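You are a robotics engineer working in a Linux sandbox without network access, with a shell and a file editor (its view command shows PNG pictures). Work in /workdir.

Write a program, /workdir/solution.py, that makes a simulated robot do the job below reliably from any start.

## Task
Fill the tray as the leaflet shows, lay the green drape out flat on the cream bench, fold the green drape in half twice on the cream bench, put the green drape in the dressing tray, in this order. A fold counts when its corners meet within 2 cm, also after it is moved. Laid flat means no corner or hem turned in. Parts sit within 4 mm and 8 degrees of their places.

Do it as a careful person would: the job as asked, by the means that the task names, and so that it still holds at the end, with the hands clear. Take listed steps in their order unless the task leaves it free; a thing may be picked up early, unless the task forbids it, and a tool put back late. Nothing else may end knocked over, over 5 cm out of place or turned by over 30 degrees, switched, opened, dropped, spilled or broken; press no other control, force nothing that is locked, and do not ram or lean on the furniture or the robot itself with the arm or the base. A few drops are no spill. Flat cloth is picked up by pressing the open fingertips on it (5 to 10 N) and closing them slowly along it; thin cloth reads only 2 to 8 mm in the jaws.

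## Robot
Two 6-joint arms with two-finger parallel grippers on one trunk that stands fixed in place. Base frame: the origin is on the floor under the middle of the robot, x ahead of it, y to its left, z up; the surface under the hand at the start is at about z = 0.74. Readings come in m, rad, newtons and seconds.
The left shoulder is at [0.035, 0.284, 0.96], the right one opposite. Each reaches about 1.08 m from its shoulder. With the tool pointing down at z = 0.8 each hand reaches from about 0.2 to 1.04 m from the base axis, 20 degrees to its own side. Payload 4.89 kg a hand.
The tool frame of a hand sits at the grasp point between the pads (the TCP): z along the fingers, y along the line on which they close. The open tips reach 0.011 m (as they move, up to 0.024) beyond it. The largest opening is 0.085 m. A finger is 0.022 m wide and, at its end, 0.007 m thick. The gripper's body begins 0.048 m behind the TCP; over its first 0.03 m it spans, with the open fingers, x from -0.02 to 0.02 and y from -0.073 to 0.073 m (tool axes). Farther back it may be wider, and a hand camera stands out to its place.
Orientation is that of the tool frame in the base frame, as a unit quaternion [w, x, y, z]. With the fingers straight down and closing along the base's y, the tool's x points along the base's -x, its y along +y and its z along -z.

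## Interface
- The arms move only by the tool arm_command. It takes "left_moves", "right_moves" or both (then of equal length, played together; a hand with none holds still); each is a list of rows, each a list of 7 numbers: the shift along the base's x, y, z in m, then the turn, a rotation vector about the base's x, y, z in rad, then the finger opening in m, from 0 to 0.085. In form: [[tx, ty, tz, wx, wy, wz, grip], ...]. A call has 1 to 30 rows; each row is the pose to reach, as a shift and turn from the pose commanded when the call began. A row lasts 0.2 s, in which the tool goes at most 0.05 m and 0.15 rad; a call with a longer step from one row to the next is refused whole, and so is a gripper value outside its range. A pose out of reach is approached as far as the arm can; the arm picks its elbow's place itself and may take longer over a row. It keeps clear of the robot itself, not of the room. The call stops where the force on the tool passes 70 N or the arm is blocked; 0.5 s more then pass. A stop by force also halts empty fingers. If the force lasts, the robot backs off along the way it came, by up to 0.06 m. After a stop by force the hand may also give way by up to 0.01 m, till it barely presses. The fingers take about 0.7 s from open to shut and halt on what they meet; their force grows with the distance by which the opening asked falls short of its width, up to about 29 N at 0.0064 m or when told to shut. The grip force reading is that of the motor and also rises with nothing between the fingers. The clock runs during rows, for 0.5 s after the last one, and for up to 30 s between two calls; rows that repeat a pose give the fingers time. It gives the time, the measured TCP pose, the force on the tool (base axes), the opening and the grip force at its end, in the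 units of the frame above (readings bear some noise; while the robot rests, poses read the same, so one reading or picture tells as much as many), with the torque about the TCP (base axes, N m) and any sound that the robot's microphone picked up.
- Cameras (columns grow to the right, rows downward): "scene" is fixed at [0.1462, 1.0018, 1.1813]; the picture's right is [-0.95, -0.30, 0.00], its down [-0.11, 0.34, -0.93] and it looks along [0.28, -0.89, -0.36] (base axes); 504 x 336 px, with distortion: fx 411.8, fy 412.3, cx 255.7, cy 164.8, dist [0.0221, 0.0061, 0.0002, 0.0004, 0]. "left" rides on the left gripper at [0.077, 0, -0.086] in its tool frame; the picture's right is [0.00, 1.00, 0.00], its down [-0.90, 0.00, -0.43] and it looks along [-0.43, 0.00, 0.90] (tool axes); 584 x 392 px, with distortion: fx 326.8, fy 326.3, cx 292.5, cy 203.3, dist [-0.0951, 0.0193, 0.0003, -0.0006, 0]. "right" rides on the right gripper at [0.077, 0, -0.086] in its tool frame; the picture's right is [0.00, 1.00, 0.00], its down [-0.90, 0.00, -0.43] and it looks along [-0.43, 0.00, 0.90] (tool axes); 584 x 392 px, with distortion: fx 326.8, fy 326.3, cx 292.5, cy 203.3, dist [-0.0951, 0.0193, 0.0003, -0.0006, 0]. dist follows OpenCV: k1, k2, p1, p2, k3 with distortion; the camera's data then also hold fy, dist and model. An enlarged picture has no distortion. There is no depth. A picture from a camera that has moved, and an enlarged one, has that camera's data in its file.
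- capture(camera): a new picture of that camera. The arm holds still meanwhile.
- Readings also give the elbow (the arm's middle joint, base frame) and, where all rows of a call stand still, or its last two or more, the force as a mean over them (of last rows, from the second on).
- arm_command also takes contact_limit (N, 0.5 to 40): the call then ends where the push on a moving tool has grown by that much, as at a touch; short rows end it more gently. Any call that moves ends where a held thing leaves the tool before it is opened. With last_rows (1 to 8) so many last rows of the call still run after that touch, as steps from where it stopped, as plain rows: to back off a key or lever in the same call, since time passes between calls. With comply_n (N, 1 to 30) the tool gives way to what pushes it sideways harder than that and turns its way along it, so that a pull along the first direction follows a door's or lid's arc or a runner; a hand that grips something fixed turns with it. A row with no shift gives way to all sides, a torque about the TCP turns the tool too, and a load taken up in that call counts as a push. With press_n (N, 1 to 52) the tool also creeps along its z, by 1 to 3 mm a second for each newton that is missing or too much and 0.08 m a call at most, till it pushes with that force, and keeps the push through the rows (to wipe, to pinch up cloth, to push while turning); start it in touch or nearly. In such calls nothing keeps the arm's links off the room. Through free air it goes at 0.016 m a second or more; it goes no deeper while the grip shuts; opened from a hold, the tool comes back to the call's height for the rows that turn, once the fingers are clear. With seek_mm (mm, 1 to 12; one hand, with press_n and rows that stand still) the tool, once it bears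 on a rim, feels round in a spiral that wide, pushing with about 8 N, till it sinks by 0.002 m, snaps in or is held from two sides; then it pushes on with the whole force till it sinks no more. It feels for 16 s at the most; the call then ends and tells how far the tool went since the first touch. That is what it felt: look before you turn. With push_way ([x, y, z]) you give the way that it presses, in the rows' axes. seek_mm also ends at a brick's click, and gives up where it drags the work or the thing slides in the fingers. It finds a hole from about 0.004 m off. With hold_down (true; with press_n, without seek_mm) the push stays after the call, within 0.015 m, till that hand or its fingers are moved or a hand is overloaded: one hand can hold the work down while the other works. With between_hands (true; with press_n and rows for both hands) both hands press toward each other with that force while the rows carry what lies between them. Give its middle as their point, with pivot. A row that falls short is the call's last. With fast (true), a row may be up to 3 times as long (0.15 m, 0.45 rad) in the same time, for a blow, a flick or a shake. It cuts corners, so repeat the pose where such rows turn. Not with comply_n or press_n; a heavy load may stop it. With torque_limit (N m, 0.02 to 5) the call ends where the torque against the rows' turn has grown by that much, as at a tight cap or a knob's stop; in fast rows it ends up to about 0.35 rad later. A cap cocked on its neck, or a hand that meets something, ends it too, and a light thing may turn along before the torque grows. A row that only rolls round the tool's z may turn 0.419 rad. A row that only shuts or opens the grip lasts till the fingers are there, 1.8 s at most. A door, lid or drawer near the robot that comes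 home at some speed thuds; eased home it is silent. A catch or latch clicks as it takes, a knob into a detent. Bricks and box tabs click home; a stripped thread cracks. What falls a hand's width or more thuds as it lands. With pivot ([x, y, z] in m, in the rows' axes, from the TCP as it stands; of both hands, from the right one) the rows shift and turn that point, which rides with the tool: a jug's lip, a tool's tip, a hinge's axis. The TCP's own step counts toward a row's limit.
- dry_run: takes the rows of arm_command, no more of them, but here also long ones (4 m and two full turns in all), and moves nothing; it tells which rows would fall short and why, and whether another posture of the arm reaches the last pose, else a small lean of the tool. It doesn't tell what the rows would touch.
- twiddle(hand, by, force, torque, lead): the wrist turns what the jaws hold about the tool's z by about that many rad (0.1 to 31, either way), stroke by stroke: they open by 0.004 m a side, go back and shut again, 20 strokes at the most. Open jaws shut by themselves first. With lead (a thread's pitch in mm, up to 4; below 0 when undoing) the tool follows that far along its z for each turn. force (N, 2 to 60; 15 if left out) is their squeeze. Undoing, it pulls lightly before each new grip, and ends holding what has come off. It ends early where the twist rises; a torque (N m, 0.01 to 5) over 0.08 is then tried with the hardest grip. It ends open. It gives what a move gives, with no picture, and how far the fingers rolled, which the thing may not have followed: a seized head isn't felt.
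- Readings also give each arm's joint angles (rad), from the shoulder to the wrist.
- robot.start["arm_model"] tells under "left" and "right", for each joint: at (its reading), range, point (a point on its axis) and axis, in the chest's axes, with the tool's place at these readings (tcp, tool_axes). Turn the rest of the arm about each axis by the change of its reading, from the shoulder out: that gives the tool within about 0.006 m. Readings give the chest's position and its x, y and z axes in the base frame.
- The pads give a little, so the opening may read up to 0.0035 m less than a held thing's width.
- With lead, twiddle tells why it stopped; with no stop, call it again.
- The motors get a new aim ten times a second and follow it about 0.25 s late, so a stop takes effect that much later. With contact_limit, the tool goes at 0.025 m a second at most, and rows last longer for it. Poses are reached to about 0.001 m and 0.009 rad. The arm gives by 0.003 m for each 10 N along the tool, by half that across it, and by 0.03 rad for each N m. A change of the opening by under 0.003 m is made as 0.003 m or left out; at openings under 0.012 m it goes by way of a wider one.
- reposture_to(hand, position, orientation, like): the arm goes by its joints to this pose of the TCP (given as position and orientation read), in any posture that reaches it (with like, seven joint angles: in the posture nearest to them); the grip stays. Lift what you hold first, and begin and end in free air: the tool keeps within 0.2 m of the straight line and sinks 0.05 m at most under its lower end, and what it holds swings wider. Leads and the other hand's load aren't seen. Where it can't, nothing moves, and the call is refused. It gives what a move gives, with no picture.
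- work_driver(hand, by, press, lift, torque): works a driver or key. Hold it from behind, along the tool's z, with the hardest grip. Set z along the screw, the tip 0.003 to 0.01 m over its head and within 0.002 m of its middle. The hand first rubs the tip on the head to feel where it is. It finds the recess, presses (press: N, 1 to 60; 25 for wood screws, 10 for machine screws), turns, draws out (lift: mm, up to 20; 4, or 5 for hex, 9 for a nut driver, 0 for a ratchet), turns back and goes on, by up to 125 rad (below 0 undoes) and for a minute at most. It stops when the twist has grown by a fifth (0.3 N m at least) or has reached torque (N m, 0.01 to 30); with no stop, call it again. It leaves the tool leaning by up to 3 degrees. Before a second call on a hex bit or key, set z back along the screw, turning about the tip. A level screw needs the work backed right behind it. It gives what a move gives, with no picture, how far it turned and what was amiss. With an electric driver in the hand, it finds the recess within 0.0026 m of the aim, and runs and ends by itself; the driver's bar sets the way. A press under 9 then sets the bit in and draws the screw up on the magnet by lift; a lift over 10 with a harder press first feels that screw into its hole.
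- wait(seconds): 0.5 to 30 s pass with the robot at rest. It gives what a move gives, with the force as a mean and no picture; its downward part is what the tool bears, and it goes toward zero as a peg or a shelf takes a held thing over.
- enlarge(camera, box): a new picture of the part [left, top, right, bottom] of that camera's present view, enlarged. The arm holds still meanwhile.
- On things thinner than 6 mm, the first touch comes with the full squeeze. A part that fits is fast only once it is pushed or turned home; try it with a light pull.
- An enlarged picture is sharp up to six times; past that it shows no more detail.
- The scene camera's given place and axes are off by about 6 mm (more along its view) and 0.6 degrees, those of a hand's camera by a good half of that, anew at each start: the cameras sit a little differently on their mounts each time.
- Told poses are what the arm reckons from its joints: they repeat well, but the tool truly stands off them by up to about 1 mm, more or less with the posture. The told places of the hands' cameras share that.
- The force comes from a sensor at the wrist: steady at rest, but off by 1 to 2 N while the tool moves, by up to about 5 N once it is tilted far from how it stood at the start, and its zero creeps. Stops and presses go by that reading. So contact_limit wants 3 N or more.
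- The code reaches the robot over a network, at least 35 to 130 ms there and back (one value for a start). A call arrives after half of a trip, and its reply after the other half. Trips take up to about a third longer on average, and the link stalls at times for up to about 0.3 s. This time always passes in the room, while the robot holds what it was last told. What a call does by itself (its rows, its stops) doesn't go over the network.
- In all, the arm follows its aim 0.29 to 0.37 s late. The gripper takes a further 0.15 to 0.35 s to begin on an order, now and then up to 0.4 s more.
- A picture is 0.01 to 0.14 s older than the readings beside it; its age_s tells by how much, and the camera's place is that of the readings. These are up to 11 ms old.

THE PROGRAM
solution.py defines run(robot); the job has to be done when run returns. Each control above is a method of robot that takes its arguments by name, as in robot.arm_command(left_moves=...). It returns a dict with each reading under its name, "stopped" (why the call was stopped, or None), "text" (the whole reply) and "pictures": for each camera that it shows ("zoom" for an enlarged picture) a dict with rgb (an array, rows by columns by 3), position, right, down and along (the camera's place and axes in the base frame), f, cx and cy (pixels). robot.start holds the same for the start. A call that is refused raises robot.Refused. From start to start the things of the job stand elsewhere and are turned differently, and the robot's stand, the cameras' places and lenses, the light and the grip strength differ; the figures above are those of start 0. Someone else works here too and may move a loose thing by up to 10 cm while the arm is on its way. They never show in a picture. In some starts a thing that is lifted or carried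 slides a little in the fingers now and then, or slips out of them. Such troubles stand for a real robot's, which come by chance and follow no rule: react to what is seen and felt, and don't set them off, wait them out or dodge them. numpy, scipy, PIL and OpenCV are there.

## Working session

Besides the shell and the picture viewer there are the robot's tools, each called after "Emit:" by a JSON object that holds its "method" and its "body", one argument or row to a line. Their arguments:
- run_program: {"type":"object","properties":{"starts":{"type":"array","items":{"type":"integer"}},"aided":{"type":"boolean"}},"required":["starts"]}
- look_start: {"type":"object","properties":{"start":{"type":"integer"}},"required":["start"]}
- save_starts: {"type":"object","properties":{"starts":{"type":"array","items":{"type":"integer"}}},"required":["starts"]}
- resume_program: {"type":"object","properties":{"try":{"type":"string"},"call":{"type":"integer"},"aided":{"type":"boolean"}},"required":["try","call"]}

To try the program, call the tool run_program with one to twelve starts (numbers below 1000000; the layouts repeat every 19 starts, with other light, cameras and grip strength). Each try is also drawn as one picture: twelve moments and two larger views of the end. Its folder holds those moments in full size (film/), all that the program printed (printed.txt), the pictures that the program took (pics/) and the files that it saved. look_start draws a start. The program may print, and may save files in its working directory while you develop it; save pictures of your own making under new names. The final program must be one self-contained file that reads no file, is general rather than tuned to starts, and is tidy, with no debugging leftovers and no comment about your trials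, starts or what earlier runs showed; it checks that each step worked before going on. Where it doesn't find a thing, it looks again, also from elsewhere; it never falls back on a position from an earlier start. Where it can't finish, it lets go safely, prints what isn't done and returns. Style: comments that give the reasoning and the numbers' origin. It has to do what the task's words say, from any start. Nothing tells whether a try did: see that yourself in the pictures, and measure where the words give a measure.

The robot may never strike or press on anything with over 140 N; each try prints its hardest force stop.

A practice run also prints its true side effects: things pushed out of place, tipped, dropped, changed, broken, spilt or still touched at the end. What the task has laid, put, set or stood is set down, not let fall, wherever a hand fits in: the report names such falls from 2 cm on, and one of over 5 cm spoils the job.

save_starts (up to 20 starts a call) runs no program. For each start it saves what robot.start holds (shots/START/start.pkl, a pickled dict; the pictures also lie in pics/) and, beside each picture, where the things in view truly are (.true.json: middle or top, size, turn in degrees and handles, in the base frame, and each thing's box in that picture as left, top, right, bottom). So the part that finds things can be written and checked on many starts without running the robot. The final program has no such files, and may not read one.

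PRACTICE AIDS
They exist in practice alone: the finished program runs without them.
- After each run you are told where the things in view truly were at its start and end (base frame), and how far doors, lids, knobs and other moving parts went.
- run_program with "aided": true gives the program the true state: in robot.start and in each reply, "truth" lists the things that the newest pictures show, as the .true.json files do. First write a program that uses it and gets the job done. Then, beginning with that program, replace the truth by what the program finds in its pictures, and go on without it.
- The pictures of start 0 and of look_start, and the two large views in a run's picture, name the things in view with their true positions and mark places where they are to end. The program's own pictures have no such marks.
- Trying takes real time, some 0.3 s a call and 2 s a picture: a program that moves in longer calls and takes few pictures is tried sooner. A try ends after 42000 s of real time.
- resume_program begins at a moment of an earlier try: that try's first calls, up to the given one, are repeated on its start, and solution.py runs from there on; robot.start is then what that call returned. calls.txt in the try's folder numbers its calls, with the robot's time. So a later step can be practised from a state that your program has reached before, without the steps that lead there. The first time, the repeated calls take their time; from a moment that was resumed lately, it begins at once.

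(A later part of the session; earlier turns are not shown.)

```bash
cd /workdir; cat src/50_drape.py
```

```text
# ---------------------------------------------------------------- handling the drape

HOLDS_CLOTH = 0.0012        # one layer reads about 0.0025 in the jaws, none reads 0
ROUNDS = 26
ONE_LAYER, TWO_LAYERS, FOUR_LAYERS = (0.0017, 0.014), (0.0034, 0.009), (0.0045, 0.016)


class Draper:
    """Spreads, folds and packs the drape.

    The cloth keeps a crease where it is bent right back, and it slides badly. So it is always
    lifted clear and then drawn on, trailing on the side on which it leaves the fingers."""

    def __init__(self, bench):
        self.bench, self.arms = bench, bench.arms
        self.misses = 0         # pinches that failed since the last good one
        self.stage = 'heap'     # then 'kite', then 'open'
        self.areas = []         # how open it has come in each round since the last kite
        self.press = {}         # how the fingertips are being pressed on the cloth
        self.let_go_at = None   # where the right hand last left a corner

    # -- looking

    def outline(self, picture):
        front, y = self.bench.front, self.bench.tray.middle[1]
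        # The bench ends 0.835 left of the tray's middle; the scrubs beyond it are greenish too.
        z = BENCH + {'halved': 0.004, 'quartered': 0.006, 'packed': 0.01}.get(self.stage, 0.002)
        return Outline(Patch(picture, (front - 0.08, y - 0.25), (front + 0.7, y + 0.87), z, 0.001))

    def view(self):
        """The drape's whole outline, seen from above by the nearer hand."""
        self.arms.rise(HANDS, HOVER)
        hand, other, y = ('right', 'left', 0.06) if self.stage == 'packed' else ('left', 'right', 0.4)
        self.bench.park(other)
        eye = self.bench.eyes[hand]
        place = np.array([self.bench.front + 0.05, self.bench.tray.middle[1] + y])
        if self.stage == 'packed':
            place[0] += 0.1
        for shift in ((0, 0), (0.05, 0), (-0.06, 0), (0.1, -0.2), (0.1, 0.15)):
            picture = eye.look_from(place + shift, 1.3)
            if not eye.bench_tint.any():
                eye.learn_cast(picture)
            try:
                outline = self.outline(picture)
            except Snag:
                continue
            if outline.whole:
                return outline
            place[1] = (outline.points[:, 1].min() + outline.points[:, 1].max()) / 2
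        raise Snag('the drape is not to be seen whole')

    def learn_left_camera(self):
        """Seen from one point at several yaws, the drape must come out at the same place."""
        eye, middle, sightings = self.bench.eyes['left'], self.view().middle, []
        for yaw in (45, -30, -105):
            picture = eye.look_from(middle - [0.05, 0], 1.26, yaw, pitch=-20)
            outline = self.outline(picture)
            if outline.whole:
                sightings.append((picture, [0], outline.middle[None]))
        if len(sightings) < 2 or np.ptp([s[2] for s in sightings], axis=0).max() > 0.025:
            raise Snag('the views of the drape disagree')
        eye.learn_mount(sightings, np.zeros((1, 2)), CLOTH)

    def still_there(self, hand, outline, xy):
        """Whether the hand, hovering over that place, sees the border where it was."""
        patch = self.bench.eyes[hand].look().around(xy, 0.08, CLOTH, 0.001)
        green = is_green(patch).astype(np.uint8)
        from_border = sum(cv2.distanceTransform(m, cv2.DIST_L2, 3) for m in (green, 1 - green))
        where = patch.index(outline.points[distance(outline.points, outline.at(outline.nearest(xy))) < 0.03])
        seen = patch.seen[where]
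        return seen.sum() < 5 or np.median(from_border[where][seen]) * patch.pixel < 0.016

    # -- taking hold

    def level_ground(self, xy):
        """Whether a fingertip there stands on the bench, or on the tray's free floor."""
        tray = self.bench.tray
        inside = tray.gap(xy) < -0.02 and xy[1] > tray.middle[1] + 0.02
        return xy[0] > self.bench.front + 0.002 and (tray.gap(xy) > 0.013 or inside)

    def pinch_pose(self, hand, xy, yaw, pitch=0):
        """Fingertips on the cloth at xy, or None if out of reach.

        Both tips must bear, so the hand may only pitch; past 35 degrees its camera would touch."""
        tips = xy + np.outer([-0.03, 0, 0.03], toward(yaw + 90))
        if not all(map(self.level_ground, tips)):
            return None
        for p in sorted(range(-35, 36), key=lambda p: abs(p - pitch)):
            target = by_tips(pose(xy, BENCH, yaw, p * toward(yaw)))
            if p * np.sign(pitch) >= abs(pitch) and reachable(hand, changed(target, rise=0.05), 0.004):
                return target
        return None

    def approach(self, targets, opening):
        return {hand: [changed(p, rise=0.11, grip=opening), changed(p, rise=0.05, grip=opening),
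                       changed(p, rise=0.01, grip=opening)] for hand, p in targets.items()}

    def possible(self, targets, *hang):
        """Whether the hands can pinch there and then, if its figures are given, hang the cloth."""
        if any(p is None for p in targets.values()):
            return False
        paths = self.approach(targets, 0.05)
        if hang:
            for hand, path in self.hang_paths(targets, *hang).items():
                paths[hand] += [tips_at(hand, p) for p in path]
        return self.arms.can(paths)

    def touch_down(self, outline, targets, opening, force=8):
        """Set the open fingertips on the cloth, both bearing."""
        paths = self.approach(targets, opening)
        self.arms.move({hand: path[:2] for hand, path in paths.items()})
        if not all(self.still_there(hand, outline, fingertips(p)[:2]) for hand, p in targets.items()):
            raise Snag('the drape has moved')
        free = {hand: self.arms.load(hand) for hand in targets}
        self.arms.move({hand: path[2:] for hand, path in paths.items()}, step=0.02, contact_limit=12)
        self.press = {'press_n': force, 'push_way': [0, 0, -1]}
        self.level(free, opening)

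    def level(self, free, opening):
        """Press, and roll each hand till its wrist feels both fingertips bear."""
        roll = dict.fromkeys(free, 0)
        for rows in (5, 2, 2, 2, 2, 2):
            self.arms.move({hand: [self.arms.aim[hand]] * rows for hand in free}, **self.press)
            rolled, bearing = {}, True
            for hand in free:
                p, (force, torque) = self.arms.aim[hand], self.arms.load(hand) - free[hand]
                torque -= np.cross(attitude(p).apply([0, 0, TIP]), force * [1, 1, 0])
                lever = torque[:2] @ toward(p[YAW]) / max(force[2], 1)
                if force[2] < 4:
                    bearing = False
                elif abs(lever) > 0.2 * opening:
                    side = np.sign(lever)       # the finger that bears; halve the step on overshoot
                    size = abs(roll[hand]) or 1
                    roll[hand] = side * size * (0.5 if side * roll[hand] < 0 else 1)
                    tip = [0, side * (opening / 2 + 0.003), TIP]
                    rolled[hand] = [changed(tilted_about(p, roll[hand] * toward(p[YAW] + 90), tip),
                                            rise=0.0005)]
            if rolled:
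                self.arms.move(rolled)
            elif bearing:
                return

    def check_grip(self, hands, readings, opening):
        if all(readings[0] <= self.arms.width(hand) < readings[1] for hand in hands):
            self.misses, self.stage = 0, 'heap'     # which it will be, should it slip on the way
            return
        self.misses += 1
        self.arms.grip(hands, opening, rows=8, **self.press)     # irons the ridge out again
        self.release(hands, opening)
        raise Snag('the pinch did not take the cloth')

    def pinch(self, outline, targets, opening=0.046, readings=ONE_LAYER, force=8):
        """Press the open fingertips on the cloth and close them slowly along it."""
        # How a ridge buckles depends on the opening, so it is varied after a miss.
        opening += (0, 0.004, -0.004)[self.misses % 3]
        self.touch_down(outline, targets, opening, force)
        self.arms.grip(targets, 0, rows=12, **self.press)
        self.arms.grip(targets, 0)
        self.check_grip(targets, readings, opening)

    def release(self, hands, opening=0.05):
        self.arms.grip(hands, opening, rows=3)
        self.arms.move({hand: [changed(self.arms.aim[hand], rise=0.07)] for hand in hands})

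    # -- laying down

    def carry(self, paths, step=0.03):
        """Move the fingertips, with the cloth in them, through these poses."""
        self.arms.move({h: [tips_at(h, p) for p in paths[h]] for h in paths}, step, HOLDS_CLOTH)

    def hang_paths(self, grasps, right_xy, drop, slack=0, twists=None):
        """The fingertips' way up, till they stand side by side with the right ones at right_xy.

        Each wrist turns with the line between the hands, or by its own twist."""
        start = {hand: at_tips(grasps[hand]) for hand in HANDS}
        line = start['left'][:2] - start['right'][:2]
        span, turn = np.linalg.norm(line) - slack, 90 - heading(line)
        twists = twists or dict.fromkeys(HANDS, turn)
        first, last = start['right'][:2] + line / 2, np.add(right_xy, [0, span / 2])
        low, high = BENCH + min(drop + 0.04, 0.24), BENCH + drop + 0.04
        paths = {hand: [] for hand in HANDS}
        for t in np.linspace(0, 1, 2 + int(abs(turn) / 25)):
            for hand, side in zip(HANDS, (0.5, -0.5)):
                xy = first + (last - first) * t + side * span * turned(unit(line), turn * t)
                paths[hand].append(pose(xy, low + (high - low) * min(1, 1.5 * t),
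                                        start[hand][YAW] + twists[hand] * t,
                                        turned(start[hand][TILT], twists[hand] * t)))
        return paths

    def hang(self, *figures):
        """Lift the cloth clear with both hands. Gives the fingertip poses."""
        paths = self.hang_paths(self.arms.aim, *figures)
        self.carry(paths, step=0.035)
        return {hand: path[-1] for hand, path in paths.items()}

    def pull_taut(self, hung):
        """The left hand draws away till it feels the pull, or a whole hem's length is reached."""
        left, most = self.arms.aim['left'], SIDE - 0.035 - hung['left'][1] + hung['right'][1]
        if most > 0:
            self.arms.go('left', changed(left, left[:2] + [0, most]), step=0.005, contact_limit=3,
                         hold=HOLDS_CLOTH)
            hung['left'][1] += self.arms.aim['left'][1] - left[1] - 0.005

    def follow(self, hung, profile):
        """Both hands go through these (x, shift along y, z) side by side."""
        self.carry({hand: [changed(p, (x + p[0] - hung['right'][0], p[1] + y), z) for x, y, z in profile]
                    for hand, p in hung.items()})

    def draw_on(self, hung, end, height, aside=0):
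        """Draw the hanging cloth up over the bench's front edge, which smooths it, and let go."""
        front = self.bench.front
        self.follow(hung, [(front - 0.025, 0, BENCH + 0.06), (front + 0.04, 0, BENCH + 0.04),
                           (end - 0.03, aside, BENCH + 0.03), (end, aside, BENCH + height)])
        self.release(HANDS)

    def lane(self):
        """Where the right hand starts and ends a full length: beside the tray, within its reach."""
        front, y = self.bench.front, self.bench.tray.middle[1] + 0.265
        roomy = reachable('right', pose((front + 0.41, y + 0.03), BENCH + 0.06, tilt=(20, 11)))
        return np.array([front - 0.025, y + 0.03 * roomy]), front + 0.39 + 0.02 * roomy

    # -- spreading

    def lay_kite(self, outline):
        """Hung by one corner, the drape falls into a kite with the opposite corner at its tip."""
        corners = [c.index for c in ranked(outline, outline.corners())]
        for i in corners[self.misses // 2:] + list(range(0, len(outline.points), 25)):
            inward = heading(outline.inward(i))
            # It will trail toward -122 degrees; the wrist must have room to turn with it.
            turn = (-122 - inward + 210) % 360 - 210
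            for yaw in (inward, wrapped(inward + 180)):
                target = self.pinch_pose('left', outline.at(i) + 0.033 * outline.inward(i), yaw)
                if -150 < min(yaw, yaw + turn) <= max(yaw, yaw + turn) < 125 \
                        and self.possible({'left': target}):
                    self.pinch(outline, {'left': target}, opening=0.044)
                    return self.trail(yaw + turn)
        raise Snag('the drape cannot be taken anywhere')

    def trail(self, yaw):
        """Lay what hangs from the left hand along the bench, its tip toward the tray.

        The hand comes down at a flat angle at first, or the tip would roll under."""
        start = at_tips(self.arms.aim['left'])
        foot = np.array([self.bench.front + 0.06, self.bench.tray.middle[1] + 0.185])
        hang = pose(foot, BENCH + 0.54, yaw)
        self.carry({'left': [changed(start, z=max(start[2], BENCH + 0.25)), hang]}, step=0.04)
        short = max(0, self.clearance(foot) - 0.04)
        self.carry({'left': [pose(foot + along * toward(58), BENCH + z, yaw) for along, z in (
            (0, 0.54 - short), (0.26, 0.45 - short), (0.37, 0.37 - short),
            (0.69 - short, 0.06), (0.72 - short, 0.012))]}, step=0.035)
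        self.release(['left'])
        self.stage, self.areas = 'kite', []

    def clearance(self, foot):
        """How high over that place the hanging cloth ends, from how much bench shows under it."""
        back, height, most = 0.38, 0.3, 0.63
        picture = self.bench.eyes['right'].look_from(foot + [0.03, -back], BENCH + height, 90, pitch=25)
        patch = Patch(picture, foot - [0.2, 0.1], foot + [0.2, most], BENCH, 0.003)
        green = cv2.morphologyEx(is_green(patch).astype(np.uint8), cv2.MORPH_OPEN, np.ones((3, 3)))
        beyond = (patch.xy[green > 0, 1] - foot[1]).min(initial=most)
        return height * beyond / (beyond + back)

    def holds(self, outline, right, left):
        """Ways to pinch the border at two of its points: the poses, and each wrist's later turn."""
        def hold(hand, i, inset, twist, ends, pitch=0, reach=20):
            """`ends` is the heading that the way into the cloth is to have once it is laid."""
            inward = outline.inward(i, reach)
            turn = (ends - heading(inward) + 90) % 360 - 90
            yaw = ends + twist - turn
            return self.pinch_pose(hand, outline.at(i) + inset * inward, yaw, pitch), turn

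        if self.stage == 'kite':
            # So close together the hands only fit askew, with wrists and cameras outward.
            ways = [(hold('right', right, 0.033, 0, 135, pitch), hold('left', left, 0.03, -225, 180, pitch))
                    for pitch in (12, 24, 34)]
        else:
            # Along the hem, the fingers leave the least cloth standing over them; else across the corner.
            rights = [hold('right', right + 16, 0.014, -180, 180, reach=12),
                      hold('right', right, 0.033, 0, 135), hold('right', right, 0.033, -180, 135)]
            lefts = [hold('left', left - 16, 0.014, -180, 180, reach=12), hold('left', left, 0.033, -180, 225)]
            crooked = outline.area < 0.8 * SIDE ** 2
            ways = [(r, l) for r in rights[crooked:] + rights[:1] for l in lefts[crooked:] + lefts[:1]]
        for (right, right_turn), (left, left_turn) in ways:
            yield {'right': right, 'left': left}, {'right': right_turn, 'left': left_turn}

    def pairs(self, outline):
        """Pairs of border points, for the right and the left hand, by which to hang the drape."""
        corners = outline.corners()

        def corner_near(i):
            close = [c.index for c in corners if distance(c.xy, outline.at(i)) < 0.045]
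            return min(close, key=lambda k: distance(outline.at(k), outline.at(i)), default=i)

        def along(start, sense, span):
            steps = start + sense * np.arange(len(outline.points))
            return steps[np.argmax(distance(outline.at(steps), outline.at(start)) > span)]

        if self.stage == 'kite':
            tip = corner_near(int(np.argmin(outline.points @ toward(58))))
            return [(tip, along(tip, 1, span)) for span in (0.19, 0.16, 0.22)]
        known = corner_near(outline.nearest(self.let_go_at + 0.033 * toward(-45)))
        side = [c.index for c in corners if is_square(c) and 0.22 < distance(c.xy, outline.at(known)) < 0.42
                and -40 < heading(outline.at(known) - c.xy) < 50]
        side.sort(key=lambda i: (known - i) % len(outline.points))
        return [(i, known) for i in side + [corner_near(int(np.argmin(outline.points @ toward(45))))]
                if distance(outline.at(i), outline.at(known)) > 0.22]

    def lay_by_two(self, outline):
        """Hang the drape from both hands and lay it out. False if there is no such hold.

        The hem under the right hand then hangs free and comes to lie on the right, so that the
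        next round can take both of its corners."""
        drop, aside = (0.46, 0.05) if self.stage == 'kite' else (SIDE, 0)
        begin, end = self.lane()
        for right, left in self.pairs(outline):
            for targets, twists in self.holds(outline, right, left):
                figures = begin + [0, aside], drop, 0.025, twists
                if self.possible(targets, *figures):
                    self.pinch(outline, targets)
                    hung = self.hang(*figures)
                    self.pull_taut(hung)
                    hung['left'][0] += 0.003
                    self.draw_on(hung, end, 0.011, -aside)
                    self.stage, self.let_go_at = 'open', np.array([end, begin[1]])
                    return True
        return False

    def spread(self, outline):
        """One round toward a flat drape."""
        # Corners that leave it doubled, and no more open, three times over were no true ones.
        if not self.misses:
            self.areas.append(outline.area / SIDE ** 2)
        stuck = len(self.areas) > 3 and max(self.areas[-3:]) < min(self.areas[-4] + 0.05, 0.85)
        if self.stage not in ('kite', 'open') or stuck or self.misses > 3 or not self.lay_by_two(outline):
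            self.stage = 'heap'
            self.lay_kite(outline)

    def put_down(self):
        """After a mishap: lay whatever is still held on the bench, and open the hands."""
        holding = [h for h in HANDS if self.arms.aim[h][GRIP] < 0.001 < self.arms.width(h)]
        if not holding:
            return
        for hand in set(HANDS) - set(holding):
            self.arms.grip([hand], 0.05)
            self.bench.park(hand)
        if holding == ['left']:
            return self.trail(np.clip(self.arms.aim['left'][YAW], -140, 90))
        x = np.mean([self.arms.aim[h][0] for h in holding]) - self.bench.front
        self.arms.rise(holding, BENCH + 0.5)
        self.arms.move({h: [changed(self.arms.aim[h], self.arms.aim[h][:2] + [ahead - x, 0], BENCH + z)
                            for ahead, z in ((0.08, 0.54), (0.22, 0.42), (0.32, 0.06))] for h in holding})
        self.release(holding)

    # -- folding

    def fold_across(self, outline):
        """Lifted by its middle line, the drape hangs in two equal halves."""
        right, left = outline.middle_line(0, 1, 2, 3)
        across = unit(left - right)
        targets = {'left': self.pinch_pose('left', left - 0.017 * across, heading(across) - 180),
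                   'right': self.pinch_pose('right', right + 0.017 * across, heading(across))}
        figures = self.lane()[0], SIDE / 2
        if not self.possible(targets, *figures):
            return self.spread(outline)
        self.pinch(outline, targets)
        self.draw_on(self.hang(*figures), self.bench.front + 0.215, 0.011)
        self.stage = 'halved'

    def fold_along(self, outline):
        """The same with the short middle line; the hands lean apart to fit one behind the other."""
        near, far = outline.middle_line(0, 3, 1, 2)
        along, figures = unit(far - near), (self.lane()[0], SIDE / 2)
        near = near + 0.0015 * turned(along, 90)    # the right half ends outside in the bend
        for pitch in (12, 20, 28):
            targets = {'left': self.pinch_pose('left', far - 0.016 * along, heading(along), -pitch),
                       'right': self.pinch_pose('right', near + 0.016 * along, heading(along), pitch)}
            if self.possible(targets, *figures):
                self.pinch(outline, targets, 0.048, TWO_LAYERS, force=10)
                self.draw_on(self.hang(*figures), self.bench.front + 0.22, 0.014)
                self.stage = 'quartered'
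                return
        self.spread(outline)

    def scoop(self, outline):
        """Take the folded drape by its far edge.

        A pinch on top would leave the lowest of four layers behind. So one finger presses on
        the packet and stays there, while the other sweeps the folded edge in against it."""
        _, far_right, far_left, _ = outline.box()
        across, opening, depth, thickness = unit(far_left - far_right), 0.05, 0.033, 0.005
        outward = turned(across, -90)
        ends = {'left': (far_left - 0.032 * across, heading(across) - 180),
                'right': (far_right + 0.022 * across, heading(across))}

        def roll(width):
            """The roll that keeps the outer finger down on the bench."""
            return np.degrees(np.arcsin(thickness / (max(width, 0.016) + 0.007)))

        self.touch_down(outline, {
            hand: by_tips(pose(xy + (opening / 2 - depth) * outward, BENCH + 0.004, yaw,
                               -roll(opening) * outward))
            for hand, (xy, yaw) in ends.items()}, opening)
        paths = {}
        for hand, side in zip(HANDS, (-1, 1)):
            start, paths[hand] = self.arms.aim[hand], []
            for width in [*np.linspace(opening, 0, 14)[1:], 0]:
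                p = changed(start, start[:2] - outward * (opening - max(width, 0.006)) / 2, grip=width)
                paths[hand].append(tilted_about(p, (roll(opening) - roll(width)) * outward,
                                                [0, side * (width / 2 + 0.003), TIP]))
        self.arms.move(paths, **self.press)
        self.arms.grip(HANDS, 0)
        self.check_grip(HANDS, FOUR_LAYERS, opening)

    def pack(self, outline):
        self.scoop(outline)
        span = distance(*[at_tips(self.arms.aim[hand])[:2] for hand in HANDS])
        rim, y = self.bench.tray.at(DRAPE_PLACE) - [TRAY_HALF[0], 0]
        hung = self.hang((rim - 0.02, y - span / 2), SIDE / 2)
        # The hands swing round the tray's front rim, against which the packet leans.
        arc = [(rim, TRAY_TOP) + 0.14 * toward(angle) for angle in (110, 80, 55, 35, 15)]
        arc += [(rim + 0.175, TRAY_TOP + 0.013), (rim + 0.205, TRAY_FLOOR + 0.014)]
        self.follow(hung, [(x, 0, z) for x, z in arc])
        self.release(HANDS, 0.06)
        self.stage = 'packed'

    # -- the whole

    def work(self):
        """Look, judge the last step by the outline, and go on; or else spread the drape anew."""
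        for _ in range(ROUNDS):
            try:
                self.put_down()
                outline = self.view()
                if self.misses > 2 and self.stage in ('halved', 'quartered'):
                    self.stage = 'heap'
                if self.stage == 'packed' and outline.is_box((0.18, 0.215), (0.18, 0.225), 0.016):
                    return
                elif self.stage == 'quartered' and outline.is_box((0.183, 0.208), (0.183, 0.211), 0.011):
                    self.pack(outline)
                elif self.stage == 'halved' and outline.is_box((0.183, 0.204), (0.372, 0.41), 0.013):
                    self.fold_along(outline)
                elif (outline.is_box((0.378, 0.41), (0.366, 0.41), 0.0115) and self.misses < 3
                      and -0.007 < outline.shear() < 0.0045):
                    self.fold_across(outline)
                else:
                    self.spread(outline)
            except Snag as snag:
                print('Trying again:', snag)
        raise GiveUp
```

```bash
cd /workdir; cat src/10_core.py
```

```text
"""Fill the dressing tray, spread the green drape, fold it twice and put it in the tray.

Everything is found with the two hand cameras; the scene camera stands too far off.
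Lengths are in metres, angles in degrees, places in the robot's base frame.
"""
import re
from collections import namedtuple

import cv2
import numpy as np
from scipy.ndimage import gaussian_filter1d, maximum_filter1d
from scipy.optimize import least_squares
from scipy.spatial.transform import Rotation

HANDS = ('left', 'right')
BENCH = 0.74                # height of the bench top
OPEN = 0.085                # widest opening of the fingers
TIP = 0.023                 # the nearly shut fingertips reach this far beyond the TCP
HALF_FINGER = 0.011
CAMERA = np.array([0.077, 0, -0.086])       # a hand camera's place in the tool frame


class Snag(Exception):
    """A step did not go as planned: look again and try anew."""


class GiveUp(Exception):
    """The job cannot be finished."""


# ---------------------------------------------------------------- geometry

def unit(v):
    return np.asarray(v, float) / np.linalg.norm(v)


def heading(v):
    return np.degrees(np.arctan2(v[1], v[0]))


def toward(angle):
    return np.array([np.cos(np.radians(angle)), np.sin(np.radians(angle))])


def turned(v, angle):
    c, s = toward(angle)
    return np.asarray(v, float) @ np.array([[c, s], [-s, c]])


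def distance(a, b):
    return np.linalg.norm(np.subtract(a, b), axis=-1)


def wrapped(angle):
    return (angle + 180) % 360 - 180


def off_segment(points, a, b):
    """How far points lie from the stretch between a and b."""
    along = np.clip((points - a) @ (b - a) / max((b - a) @ (b - a), 1e-9), 0, 1)
    return distance(points, a + np.multiply.outer(along, b - a))


# A pose is [x, y, z, yaw, tilt x, tilt y, opening]. At yaw 0 the fingers close along y and
# the camera is on the robot's side; the tilt is the way in which the fingertips lean.
# Blending these numbers never turns the wrist the long way round, past its stop.
YAW, TILT, GRIP = 3, slice(4, 6), 6
FINGERS_DOWN = Rotation.from_quat([0, 1, 0, 0])


def pose(xy, z, yaw=0, tilt=(0, 0), grip=0):
    return np.array([xy[0], xy[1], z, yaw, tilt[0], tilt[1], grip], float)


def changed(p, xy=None, z=None, rise=0, grip=None):
    return pose(p[:2] if xy is None else xy, (p[2] if z is None else z) + rise, p[YAW], p[TILT],
                p[GRIP] if grip is None else grip)


def attitude(p):
    lean = Rotation.from_rotvec(np.radians([p[5], -p[4], 0]))
    return lean * Rotation.from_euler('z', p[YAW], degrees=True) * FINGERS_DOWN


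# From the arm model: each arm's first axis, 0.242 from the TCP back to the wrist, and the
# wrist's two offsets. Upper arm and forearm span 0.817; 0.80 keeps the elbow a little bent.
ARM_BASE = {'left': np.array([0.06, 0.42, 0.96]), 'right': np.array([0.06, -0.42, 0.96])}


def reachable(hand, p, spare=0):
    fingers = attitude(p).apply([0, 0, 1])
    wrist = p[:3] - 0.242 * fingers - ARM_BASE[hand]
    aside = np.degrees(np.arcsin(min(1, 0.134 / np.hypot(*wrist[:2]))))
    normal = np.append(toward(heading(wrist) + 90 + (aside if hand == 'left' else -aside)), 0)
    span = wrist + 0.1 * unit(np.cross(normal, fingers))
    return np.linalg.norm(span - normal * (span @ normal)) < 0.80 - spare


def leaned(hand, p):
    """The pose, with the fingers leaning outward as far as the reach demands."""
    outward = unit(p[:2] - ARM_BASE[hand][:2])
    for lean in range(0, 71, 2):
        q = pose(p, p[2], p[YAW], p[TILT] + lean * outward, p[GRIP])
        if reachable(hand, q):
            return q
    raise Snag(f'{np.round(p[:3], 2)} is out of reach of the {hand} hand')


def fingertips(p):
    """Where the fingertips meet a level top: from 10 degrees of pitch on, with one edge only."""
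    axes = attitude(p)
    edge = np.clip(-axes.apply([1, 0, 0])[2] / np.sin(np.radians(10)), -1, 1)
    return p[:3] + axes.apply([edge * HALF_FINGER, 0, TIP])


def by_tips(p):
    """The pose that has its fingertips where p has its TCP."""
    q = p.copy()
    q[:3] += p[:3] - fingertips(p)
    return q


def tilted_about(p, tilt, point):
    """The pose with that much more tilt, turned about a point given in the tool frame."""
    q = p.copy()
    q[TILT] += tilt
    q[:3] += attitude(p).apply(point) - attitude(q).apply(point)
    return q


def at_tips(p):
    """The pose with the middle of its fingertips, at the height of their lowest edge, for the TCP."""
    return changed(p, p[:3] + attitude(p).apply([0, 0, TIP]), fingertips(p)[2])


def tips_at(hand, p):
    """The reverse, leaning as far as the reach demands, and with the wrist clear of the trunk."""
    p = p.copy()
    p[4] = min(p[4], np.degrees((p[0] - 0.335) / 0.265))
    p[TILT] = leaned(hand, 2 * p - at_tips(p))[TILT]
    return 2 * p - at_tips(p)


# ---------------------------------------------------------------- the arms

class Arms:
    """Moves the hands through absolute poses and keeps the latest readings."""

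    def __init__(self, robot):
        self.robot = robot
        self.state = robot.start
        self.aim = {hand: self.measured(hand) for hand in HANDS}

    def width(self, hand):
        return self.state[hand + '_grip_width']

    def load(self, hand):
        return np.array([self.state[hand + '_ft_force'], self.state[hand + '_ft_torque']])

    def measured(self, hand):
        w, *vector = self.state[hand + '_orientation']
        axes = Rotation.from_quat([*vector, w])
        fingers = axes.apply([0, 0, 1])
        tilt = np.degrees(np.arccos(np.clip(-fingers[2], -1, 1))) * toward(heading(fingers))
        upright = (attitude(pose((0, 0), 0, 0, tilt)) * FINGERS_DOWN.inv()).inv() * axes
        place = self.state[hand + '_position']
        return pose(place, place[2], heading(upright.apply([-1, 0, 0])), tilt,
                    min(OPEN, self.width(hand)))

    def _rows(self, paths, step, turn=0.14):
        """Cut the legs of the paths, which run in step, into rows that the robot accepts."""
        legs = np.array([[self.aim[h]] + [leaned(h, p) for p in paths[h]] for h in paths])
        rows = []
        for a, b in zip(legs.swapaxes(0, 1), legs.swapaxes(0, 1)[1:]):
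            swing = np.radians(np.linalg.norm((b - a)[:, YAW:GRIP], axis=1).max())
            count = max(distance(a[:, :3], b[:, :3]).max() / step, swing / turn, 1)
            rows += list(np.linspace(a, b, int(np.ceil(count - 1e-6)) + 1)[1:])
        return np.array(rows)

    def _relative(self, hands, rows):
        moves = {}
        for i, hand in enumerate(hands):
            now = self.aim[hand]
            moves[hand + '_moves'] = [
                [*(p[:3] - now[:3]).tolist(),
                 *(attitude(p) * attitude(now).inv()).as_rotvec().tolist(),
                 float(np.clip(p[GRIP], 0, OPEN))] for p in rows[:, i]]
        return moves

    def can(self, paths):
        """Whether the arms can follow these paths without meeting a stop or each other."""
        try:
            rows = self._rows(paths, step=0.3, turn=0.8)
            return 'short' not in self.robot.dry_run(**self._relative(paths, rows))['text']
        except (Snag, self.robot.Refused):
            return False

    def move(self, paths, step=0.045, hold=None, **options):
        """Follow the paths, `step` a row. True if a touch (contact_limit) ended the move.

        `hold` is the least opening that still means that the load is in the fingers."""
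        rows = self._rows(paths, step)
        while len(rows):
            part, rows = rows[:30], rows[30:]
            self.state = self.robot.arm_command(**self._relative(paths, part), **options)
            stop = self.state['stopped']
            short = re.search(r'out of reach.*?row (\d+)', self.state['text'])
            for i, hand in enumerate(paths):
                self.aim[hand] = part[int(short[1]) - 1 if short else -1, i].copy()
                if not short:
                    self._settle(hand, bool(stop) or 'press_n' in options)
            if short:
                self._step_back(paths)
                raise Snag('an arm cannot get there')
            if hold is not None and min(map(self.width, paths)) < hold:
                raise Snag('the load slipped out of the fingers')
            if stop and 'left the tool' in stop:
                # Cloth that settles in the jaws is taken for a lost load: carry on from there.
                done = int(re.search(r'row (\d+)', stop)[1])
                rest = np.concatenate([part[min(done, len(part) - 1):], rows])
                rows = self._rows({h: rest[:, i] for i, h in enumerate(paths)}, 0.045)
            elif stop and 'as much as was asked' in stop:
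                return True
            elif stop and 'seek_mm' not in options:
                raise Snag('the arm was stopped: ' + stop)
        return False

    def _settle(self, hand, interrupted):
        """After a stop or a press the robot aims at where it is, not at the last row."""
        aim, real = self.aim[hand], self.measured(hand)
        if interrupted or distance(aim[:3], real[:3]) > 0.0015:
            aim[:3] = real[:3]
        if (attitude(aim) * attitude(real).inv()).magnitude() > 0.012:
            aim[:GRIP] = real[:GRIP]

    def _step_back(self, hands):
        """Bring an aim that is out of reach back to where the hand is."""
        back = np.array([[changed(self.measured(h), grip=self.aim[h][GRIP]) for h in hands]])
        self.state = self.robot.arm_command(**self._relative(hands, back), fast=True)
        self.aim.update(zip(hands, back[0]))

    def go(self, hand, *poses, **options):
        return self.move({hand: poses}, **options)

    def rise(self, hands, height, **options):
        """Straight up to at least that height."""
        low = [h for h in hands if self.aim[h][2] < height - 0.002]
        if low:
            self.move({h: [changed(self.aim[h], z=height)] for h in low}, **options)

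    def grip(self, hands, opening, rows=1, **options):
        self.move({h: [changed(self.aim[h], grip=g)
                       for g in np.linspace(self.aim[h][GRIP], opening, rows + 1)[1:]]
                   for h in hands}, **options)


# ---------------------------------------------------------------- the cameras

class Patch:
    """A picture laid onto a level plane; its first axis runs along x, its second along y."""

    def __init__(self, picture, low, high, z, pixel):
        self.low, self.pixel = np.asarray(low, float), pixel
        axes = [np.arange(a, b, pixel) for a, b in zip(low, high)]
        self.xy = np.stack(np.meshgrid(*axes, indexing='ij'), -1)
        where = picture.pixels(self.xy, z).astype(np.float32)
        self.rgb = cv2.remap(picture.rgb, where, None, cv2.INTER_LINEAR)
        self.seen = cv2.remap(picture.clear, where, None, cv2.INTER_NEAREST) > 0
        # Red and blue against green, as logarithms: shade leaves them nearly as they are, and
        # taking away the bench's own values removes the colour cast. The 4 tames dark noise.
        logs = np.log(self.rgb + 4)
        self.tint = logs[..., ::2] - logs[..., 1:2] - picture.eye.bench_tint

    def index(self, xy):
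        return tuple(np.clip(np.int32(np.round((xy - self.low) / self.pixel)), 0,
                             np.subtract(self.seen.shape, 1)).T)

    def like(self, colour):
        """1 where the colour (tint, and its spread) is seen, falling to 0 elsewhere."""
        tint, spread = colour
        return np.exp(-np.sum(((self.tint - tint) / spread) ** 4, -1)) * self.seen

    def outlines(self, mask):
        """The borders of a mask's blobs, largest first, each running anticlockwise."""
        found, _ = cv2.findContours(mask.astype(np.uint8), cv2.RETR_EXTERNAL, cv2.CHAIN_APPROX_NONE)
        found = sorted(found, key=cv2.contourArea, reverse=True)
        return [self.low + c[:, 0, ::-1] * self.pixel for c in found]


class Picture:
    def __init__(self, eye, shot, opening):
        self.eye, self.shot = eye, shot
        self.rgb = cv2.GaussianBlur(shot['rgb'].astype(np.float32), (0, 0), 0.6)
        # Blank out the robot's own fingers, a little generously. These are the columns
        # (from the middle) and rows of one finger; its tip moves 2.65 px for each mm of opening.
        self.clear = np.ones(self.rgb.shape[:2], np.uint8)
        inner = 1325 * opening - 8
        finger = np.array([[inner, 246], [inner + 50, 246], [inner + 125, 325], [320, 345],
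                           [320, 400], [inner + 15, 400], [inner, 320]])
        for side in (-1, 1):
            cv2.fillPoly(self.clear, [np.int32(finger * [side, 1] + [shot['cx'], 0])], 0)

    def place(self, mount=None):
        """The camera's true place and axes, given its error (turn, shift) on the mount."""
        mount = self.eye.mount if mount is None else mount
        axes = np.array([self.shot[k] for k in ('right', 'down', 'along')], float)
        return (self.shot['position'] + mount[3:] @ axes,
                Rotation.from_rotvec(mount[:3]).as_matrix() @ axes)

    def pixels(self, xy, z, mount=None):
        origin, axes = self.place(mount)
        local = (xy - origin[:2]) @ axes[:, :2].T + (z - origin[2]) * axes[:, 2]
        x, y = np.clip(np.moveaxis(local[..., :2] / np.maximum(local[..., 2:], 1e-3), -1, 0), -2, 2)
        k1, k2, p1, p2, k3 = self.shot['dist']
        r2 = x * x + y * y
        radial = 1 + r2 * (k1 + r2 * (k2 + r2 * k3))
        u = x * radial + 2 * p1 * x * y + p2 * (r2 + 2 * x * x)
        v = y * radial + 2 * p2 * x * y + p1 * (r2 + 2 * y * y)
        return np.stack([self.shot['f'] * u + self.shot['cx'],
                         self.shot['fy'] * v + self.shot['cy']], -1)

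    def around(self, xy, half, z, pixel):
        return Patch(self, np.subtract(xy, half), np.add(xy, half), z, pixel)


class Eye:
    """A hand's camera, with what has been learnt of its mount and its colour cast."""

    def __init__(self, arms, hand):
        self.arms, self.hand = arms, hand
        self.mount = np.zeros(6)
        self.bench_tint = np.zeros(2)

    def look(self):
        shot = self.arms.robot.capture(camera=self.hand)['pictures'][self.hand]
        return Picture(self, shot, self.arms.width(self.hand))

    def look_from(self, xy, z, yaw=0, pitch=0):
        """Take the camera to that place, with the fingers open, and look."""
        p = pose(xy, z, yaw, pitch * toward(yaw), OPEN)
        p[:3] -= attitude(p).apply(CAMERA)
        self.arms.go(self.hand, p)
        return self.look()

    def learn_cast(self, picture):
        """The bench fills a good third of the space where it can stand, and is the yellowest there."""
        self.bench_tint = np.zeros(2)
        patch = Patch(picture, (0.56, -0.47), (1.0, 0.5), BENCH, 0.005)
        tint = patch.tint[patch.seen]
        yellow = tint[:, 0] - tint[:, 1]
        self.bench_tint = np.median(tint[np.abs(yellow - np.percentile(yellow, 85)) < 0.08], 0)

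    def learn_mount(self, sightings, pattern, z):
        """Fit the mount to a rigid pattern that was seen from several sides.

        Each sighting is (picture, indices into the pattern, where they seemed to be).
        Gives the pattern's place and turn."""
        seen = [(pic, pattern[which], pic.pixels(xy, z)) for pic, which, xy in sightings]
        # The mount is off by about 0.35 degrees and 3.5 mm; a sighting by 0.3 px.
        doubt = np.array([0.006] * 3 + [0.0035] * 3 + [1, 1, 45])
        first = np.r_[np.zeros(6), np.mean(sightings[0][2] - seen[0][1], 0), 0]

        def misfit(v):
            errors = [pic.pixels(v[6:8] + turned(points, v[8]), z, v[:6]) - at
                      for pic, points, at in seen]
            return np.r_[np.concatenate(errors).ravel() / 0.3, (v - first) / doubt]

        fit = least_squares(misfit, first, x_scale=doubt, loss='soft_l1', f_scale=2)
        self.mount = fit.x[:6]
        return fit.x[6:8], fit.x[8]


def band_pass(image, fine, coarse):
    image = image.astype(np.float32)
    return cv2.GaussianBlur(image, (0, 0), fine) - cv2.GaussianBlur(image, (0, 0), coarse)


def match_round(picture, guess, z, radius, depth, leeway, feature, hollow=False):
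    """Find an upright cylinder, or a hole, whose top is at height z, to a fraction of a mm.

    Its outline as seen from this camera is matched to the edges of feature(patch).
    Gives its centre and the step that the feature makes across the outline."""
    pixel, half = 0.0003, radius + 0.014
    origin, _ = picture.place()
    grid = picture.around(guess, half, z, pixel).xy
    discs = []
    for below in np.linspace(0, depth, 6):
        shrink = (origin[2] - z) / (origin[2] - z + below)
        discs.append(distance(grid, origin[:2] + (guess - origin[:2]) * shrink) < radius * shrink)
    # A hole shows its wall, and its floor where top and bottom overlap; a solid shows its side.
    shape = discs[0] * (0.4 + 0.6 * discs[-1]) if hollow else np.any(discs, 0)
    kernel = band_pass(shape, 2, 6)
    patch = picture.around(guess, half + leeway, z, pixel)
    score = cv2.matchTemplate(feature(patch).astype(np.float32), kernel, cv2.TM_CCORR)
    best = np.unravel_index(score.argmax(), score.shape)
    return patch.xy[best] + half, score.max() / np.sum(kernel * shape)
```

```bash
cd /workdir; cat src/20_parts.py src/30_fill.py src/90_run.py
```

```text
# ---------------------------------------------------------------- the tray and the parts

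# Colours as (tint, spread), with the bench at tint 0.
STEEL = (-0.08, 0.26), (0.25, 0.18)
INSERT_BLUE = (-0.41, 0.70), (0.18, 0.14)
CAP_BLUE = (-0.62, 0.72), (0.32, 0.25)
CAP_YELLOW = (0.15, -1.2), (0.22, 0.65)
CAP_RED = (0.95, 0.05), (0.45, 0.25)

# The tray is 0.27 by 0.40 and 0.022 high, with a floor 0.004 thick. Places in it are taken
# from its middle: the insert fills its right third, and the drape goes beside that.
TRAY_HALF = np.array([0.135, 0.2])
TRAY_TOP, TRAY_FLOOR = BENCH + 0.022, BENCH + 0.004
INSERT_MIDDLE, INSERT_SIZE = np.array([0, -0.135]), np.array([0.262, 0.122])
DRAPE_PLACE = np.array([0, 0.06])

# A part is recognised by its top: the colour, radius and depth of its cap, or a pot's inside.
# `grasp` is the TCP's height over its foot: the pads take the straight wall near the top.
Part = namedtuple('Part', 'name colour top_radius top_depth radius height grasp hole')
PARTS = [       # in the leaflet's order, each with the hole that the leaflet gives it
    Part('first gallipot', STEEL, 0.0255, 0, 0.025, 0.040, 0.042, (-0.008, -0.112)),
    Part('second gallipot', STEEL, 0.0255, 0, 0.025, 0.040, 0.042, (-0.088, -0.112)),
    Part('iodine vial', CAP_YELLOW, 0.011, 0.012, 0.016, 0.078, 0.055, (0.082, -0.105)),
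    Part('spirit vial', CAP_BLUE, 0.011, 0.012, 0.016, 0.078, 0.055, (0.082, -0.165)),
    Part('suture tube', CAP_RED, 0.013, 0.012, 0.013, 0.077, 0.055, (-0.048, -0.172)),
]
HOLES = np.array([part.hole for part in PARTS])
HOVER = BENCH + 0.135       # a TCP at this height has its fingertips 35 mm over the vials


class Tray:
    def __init__(self, middle, yaw):
        self.middle, self.yaw = middle, yaw

    def at(self, xy):
        return self.middle + turned(xy, self.yaw)

    def gap(self, xy):
        """How far outside the tray's rim these points are; below 0 inside it."""
        return np.max(np.abs(turned(xy - self.middle, -self.yaw)) - TRAY_HALF, -1)


def find_insert(picture):
    """The tray's place to some 5 mm, from the outline of its blue insert."""
    patch = Patch(picture, (0.3, -0.75), (1.15, 0.1), TRAY_TOP, 0.002)
    mask = cv2.morphologyEx((patch.like(INSERT_BLUE) > 0.3).astype(np.uint8), cv2.MORPH_CLOSE,
                            np.ones((3, 3)))
    for outline in patch.outlines(mask)[:4]:
        middle, size, angle = cv2.minAreaRect(outline.astype(np.float32))
        if np.abs(sorted(size, reverse=True) - INSERT_SIZE).max() < 0.025:
            yaw = (angle + (90 if size[0] > size[1] else 0)) % 180 - 90
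            return Tray(middle - turned(INSERT_MIDDLE, yaw), yaw)
    return None


def find_hole(picture, part, guess, leeway):
    def not_insert(patch):
        blue = patch.rgb[..., 2] - patch.rgb[..., 0]
        return np.clip(1 - blue / max(np.percentile(blue, 70), 1), 0, 1)

    xy, step = match_round(picture, guess, TRAY_TOP, part.radius + 0.0012, TRAY_TOP - TRAY_FLOOR,
                           leeway, not_insert, hollow=True)
    return xy if step > 0.3 else None


def find_top(picture, part, guess, leeway, foot=BENCH):
    xy, step = match_round(picture, guess, foot + part.height, part.top_radius, part.top_depth,
                           leeway, lambda patch: patch.like(part.colour))
    return xy if step > 0.45 else None


def find_discs(patch, part, allowed):
    """Where a survey shows that part's top: a disc of its colour with none of it around."""
    reach = int((part.top_radius + 0.012) / patch.pixel)
    away = np.hypot(*np.mgrid[-reach:reach + 1, -reach:reach + 1]) * patch.pixel
    disc, ring = away < part.top_radius - 0.001, away > part.top_radius + 0.004
    score = cv2.filter2D(patch.like(part.colour), -1, disc / disc.sum() - ring / ring.sum())
    score[~allowed] = 0
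    found = []
    while score.max() > 0.55:
        found.append(patch.xy[np.unravel_index(score.argmax(), score.shape)])
        score[distance(patch.xy, found[-1]) < 0.04] = 0
    return found


def find_front(picture, guess_y):
    """The x of the bench's front edge: the nearest line behind which all is cream."""
    patch = Patch(picture, (0.3, guess_y - 0.25), (0.7, guess_y + 0.45), BENCH, 0.001)
    cream = patch.like(((0, 0), (0.08, 0.09))).sum(1) / np.maximum(patch.seen.sum(1), 1)
    rising = gaussian_filter1d(cream, 2, order=1)
    return patch.xy[np.argmax(rising > 0.6 * rising.max()) + 2, 0, 0]


class Bench:
    """The robot at its work place: the arms, their cameras, and where bench and tray are."""

    def __init__(self, robot):
        self.arms = Arms(robot)
        self.eyes = {hand: Eye(self.arms, hand) for hand in HANDS}
        self.tray = None
        self.front = None

    def park(self, hand):
        """Out of the other hand's way and view."""
        self.arms.rise([hand], HOVER)
        place = (0.5, 0.55) if hand == 'left' else (0.5, self.tray.middle[1] - 0.12)
        self.arms.go(hand, pose(place, 1.05, grip=OPEN))

    def find_tray(self):
        self.arms.rise(['right'], HOVER)
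        eye = self.eyes['right']
        for place in ((0.5, -0.33), (0.4, -0.2), (0.4, -0.5), (0.62, -0.33)):
            picture = eye.look_from(place, 1.3)
            if self.front is None:
                eye.learn_cast(picture)
            self.tray = find_insert(picture)
            if self.tray:
                return picture
        raise Snag('the tray is not to be seen')

    def learn_right_camera(self, overview):
        """The holes leave 1 mm of play, less than the camera is off: fit it to those holes."""
        eye, sightings = self.eyes['right'], []
        pictures = [eye.look_from(self.tray.at(INSERT_MIDDLE) - 0.11 * toward(yaw), 1.016, yaw)
                    for yaw in (-80, 0, 90)]
        for picture in pictures + [overview]:
            holes = [find_hole(picture, part, self.tray.at(part.hole), 0.018) for part in PARTS]
            which = [i for i, hole in enumerate(holes) if hole is not None]
            if len(which) >= 3:
                sightings.append((picture, which, np.array([holes[i] for i in which])))
        if len(sightings) < 3:
            raise Snag('the holes of the insert are not to be seen')
        self.tray = Tray(*eye.learn_mount(sightings, HOLES, TRAY_TOP))
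        for picture, which, _ in sightings:
            i = which[0]
            hole = find_hole(picture, PARTS[i], self.tray.at(HOLES[i]), 0.018)
            if hole is None or distance(hole, self.tray.at(HOLES[i])) > 0.003:
                eye.mount = np.zeros(6)
                raise Snag('the views of the tray disagree')

    def survey(self, shift=(0, 0)):
        """A picture of the tray and the strip of bench around it."""
        self.arms.rise(['right'], HOVER)
        place = self.tray.middle + [-0.2, 0.05] + shift
        return self.eyes['right'].look_from(place, 1.28, pitch=-15)

    def get_bearings(self):
        self.park('left')
        self.learn_right_camera(self.find_tray())
        self.front = find_front(self.survey(), self.tray.middle[1])


class Filler:
    """Puts the five parts into the insert with the right hand."""

    def __init__(self, bench):
        self.bench, self.arms, self.eye = bench, bench.arms, bench.eyes['right']
        self.placed = []
        self.others = []        # (xy, top height) of what stands about, from the latest survey

    def standing(self, picture, part):
        tray, front = self.bench.tray, self.bench.front
        # The leaflet, which pictures the same parts, begins 0.43 behind the front edge.
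        patch = Patch(picture, (front - 0.04, tray.middle[1] - 0.42),
                      (front + 0.42, tray.middle[1] + 0.6), BENCH + part.height, 0.0015)
        x = patch.xy[..., 0]
        return find_discs(patch, part, (tray.gap(patch.xy) > 0) & (x > front) & (x < front + 0.39))

    def locate(self, part):
        for shift in ((0, 0), (0.1, 0.15), (0.1, -0.15)):
            picture = self.bench.survey(shift)
            found = self.standing(picture, part)
            if found:
                self.others = [(xy, BENCH + kind.height) for kind in PARTS[1:]
                               for xy in self.standing(picture, kind) if distance(xy, found[0]) > 0.02]
                self.others += [(self.bench.tray.at(p.hole), TRAY_FLOOR + p.height) for p in self.placed]
                return found[0]
        raise Snag(f'the {part.name} is not to be seen')

    def roomiest_yaw(self, xy):
        """The yaw at which the open fingers keep clear of the rim and of other parts."""
        def room(yaw):
            fingers = xy + np.outer([-0.05, 0.05], toward(yaw + 90))
            gaps = [distance(fingers, other).min() - 0.025 for other, _ in self.others]
            return min(0.025, np.abs(self.bench.tray.gap(fingers)).min(), *gaps)
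        return max((0, 30, -30, 60, -60, 90), key=room)

    def pick(self, part, xy):
        hover = pose(xy, HOVER, self.roomiest_yaw(xy), grip=2 * part.radius + 0.024)
        for _ in range(3):
            self.arms.go('right', changed(hover, xy))
            seen = find_top(self.eye.look(), part, xy, 0.025)
            if seen is None:
                raise Snag(f'the {part.name} is not where it was')
            xy, error = seen, distance(seen, xy)
            if error < 0.006:
                break
        if self.arms.go('right', changed(hover, xy, rise=-0.01), changed(hover, xy, BENCH + part.grasp),
                        step=0.02, contact_limit=8):
            raise Snag(f'something is in the way at the {part.name}')
        self.arms.grip(['right'], 0)
        if abs(self.arms.width('right') - 2 * part.radius) > 0.0035:
            self.let_go(part)
            raise Snag(f'the fingers missed the {part.name}')

    def carry(self, part, xy):
        """To that place, 2 cm over whatever is on the way and no higher, in case it slips."""
        start = self.arms.aim['right']
        tops = [top for other, top in self.others if off_segment(other, start[:2], xy) < 0.07]
        z = max(tops + [TRAY_TOP]) + 0.02 + part.grasp
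        self.arms.go('right', changed(start, z=max(z, start[2])), pose(xy, z), hold=part.radius)

    def lower(self, part, xy, ground):
        """Down till it touches; gives how far its foot then is over the ground."""
        self.arms.go('right', pose(xy, ground + part.grasp - 0.004), step=0.005, contact_limit=5,
                     hold=part.radius)
        return self.arms.aim['right'][2] - part.grasp - ground

    def let_go(self, part):
        self.arms.grip(['right'], 2 * part.radius + 0.016)
        self.arms.rise(['right'], HOVER)

    def insert(self, part):
        """Gives the hole's place, or None if the part could not be got into it."""
        hole = self.bench.tray.at(part.hole)
        # From a little beyond the hole the camera sees it past the part's foot.
        self.carry(part, hole + [0.045 if part.colour == STEEL else 0.03, 0])
        hole = find_hole(self.eye.look(), part, hole, 0.01)
        if hole is None:
            return None
        above = self.arms.aim['right']
        self.arms.go('right', changed(above, hole), pose(hole, TRAY_TOP + part.grasp + 0.015),
                     step=0.03, hold=part.radius)
        if self.lower(part, hole, TRAY_FLOOR) > 0.008:
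            self.arms.go('right', *[self.arms.aim['right']] * 3, press_n=10, seek_mm=4, hold=part.radius)
            if self.arms.aim['right'][2] - part.grasp > TRAY_TOP - 0.004:
                return None
        return hole

    def seated(self, picture, part, hole):
        patch = picture.around(hole, part.top_radius, TRAY_FLOOR + part.height, 0.0005)
        top = (distance(patch.xy, hole) < part.top_radius - 0.003) & patch.seen
        return top.any() and patch.like(part.colour)[top].mean() > 0.5

    def place(self, part):
        home = self.locate(part)
        self.pick(part, home)
        hole = self.insert(part)
        if hole is None:
            self.carry(part, home)
            self.lower(part, home, BENCH)
            self.let_go(part)
            self.bench.find_tray()
            raise Snag(f'the {part.name} did not go into its hole')
        self.let_go(part)
        if not self.seated(self.eye.look_from(hole - [0.077, 0], 1.0), part, hole):
            raise Snag(f'the {part.name} does not sit in its hole')
        self.placed.append(part)


def persist(step, tries, *args):
    for _ in range(tries):
        try:
            return step(*args)
        except Snag as snag:
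            print('Trying again:', snag)
    raise GiveUp


def run(robot):
    bench = Bench(robot)
    persist(bench.get_bearings, 3)
    filler = Filler(bench)
    for part in PARTS:
        try:
            persist(filler.place, 2, part)
        except GiveUp:
            print('gave up', part.name)
    draper = Draper(bench)
    persist(draper.learn_left_camera, 3)
    draper.work()
```

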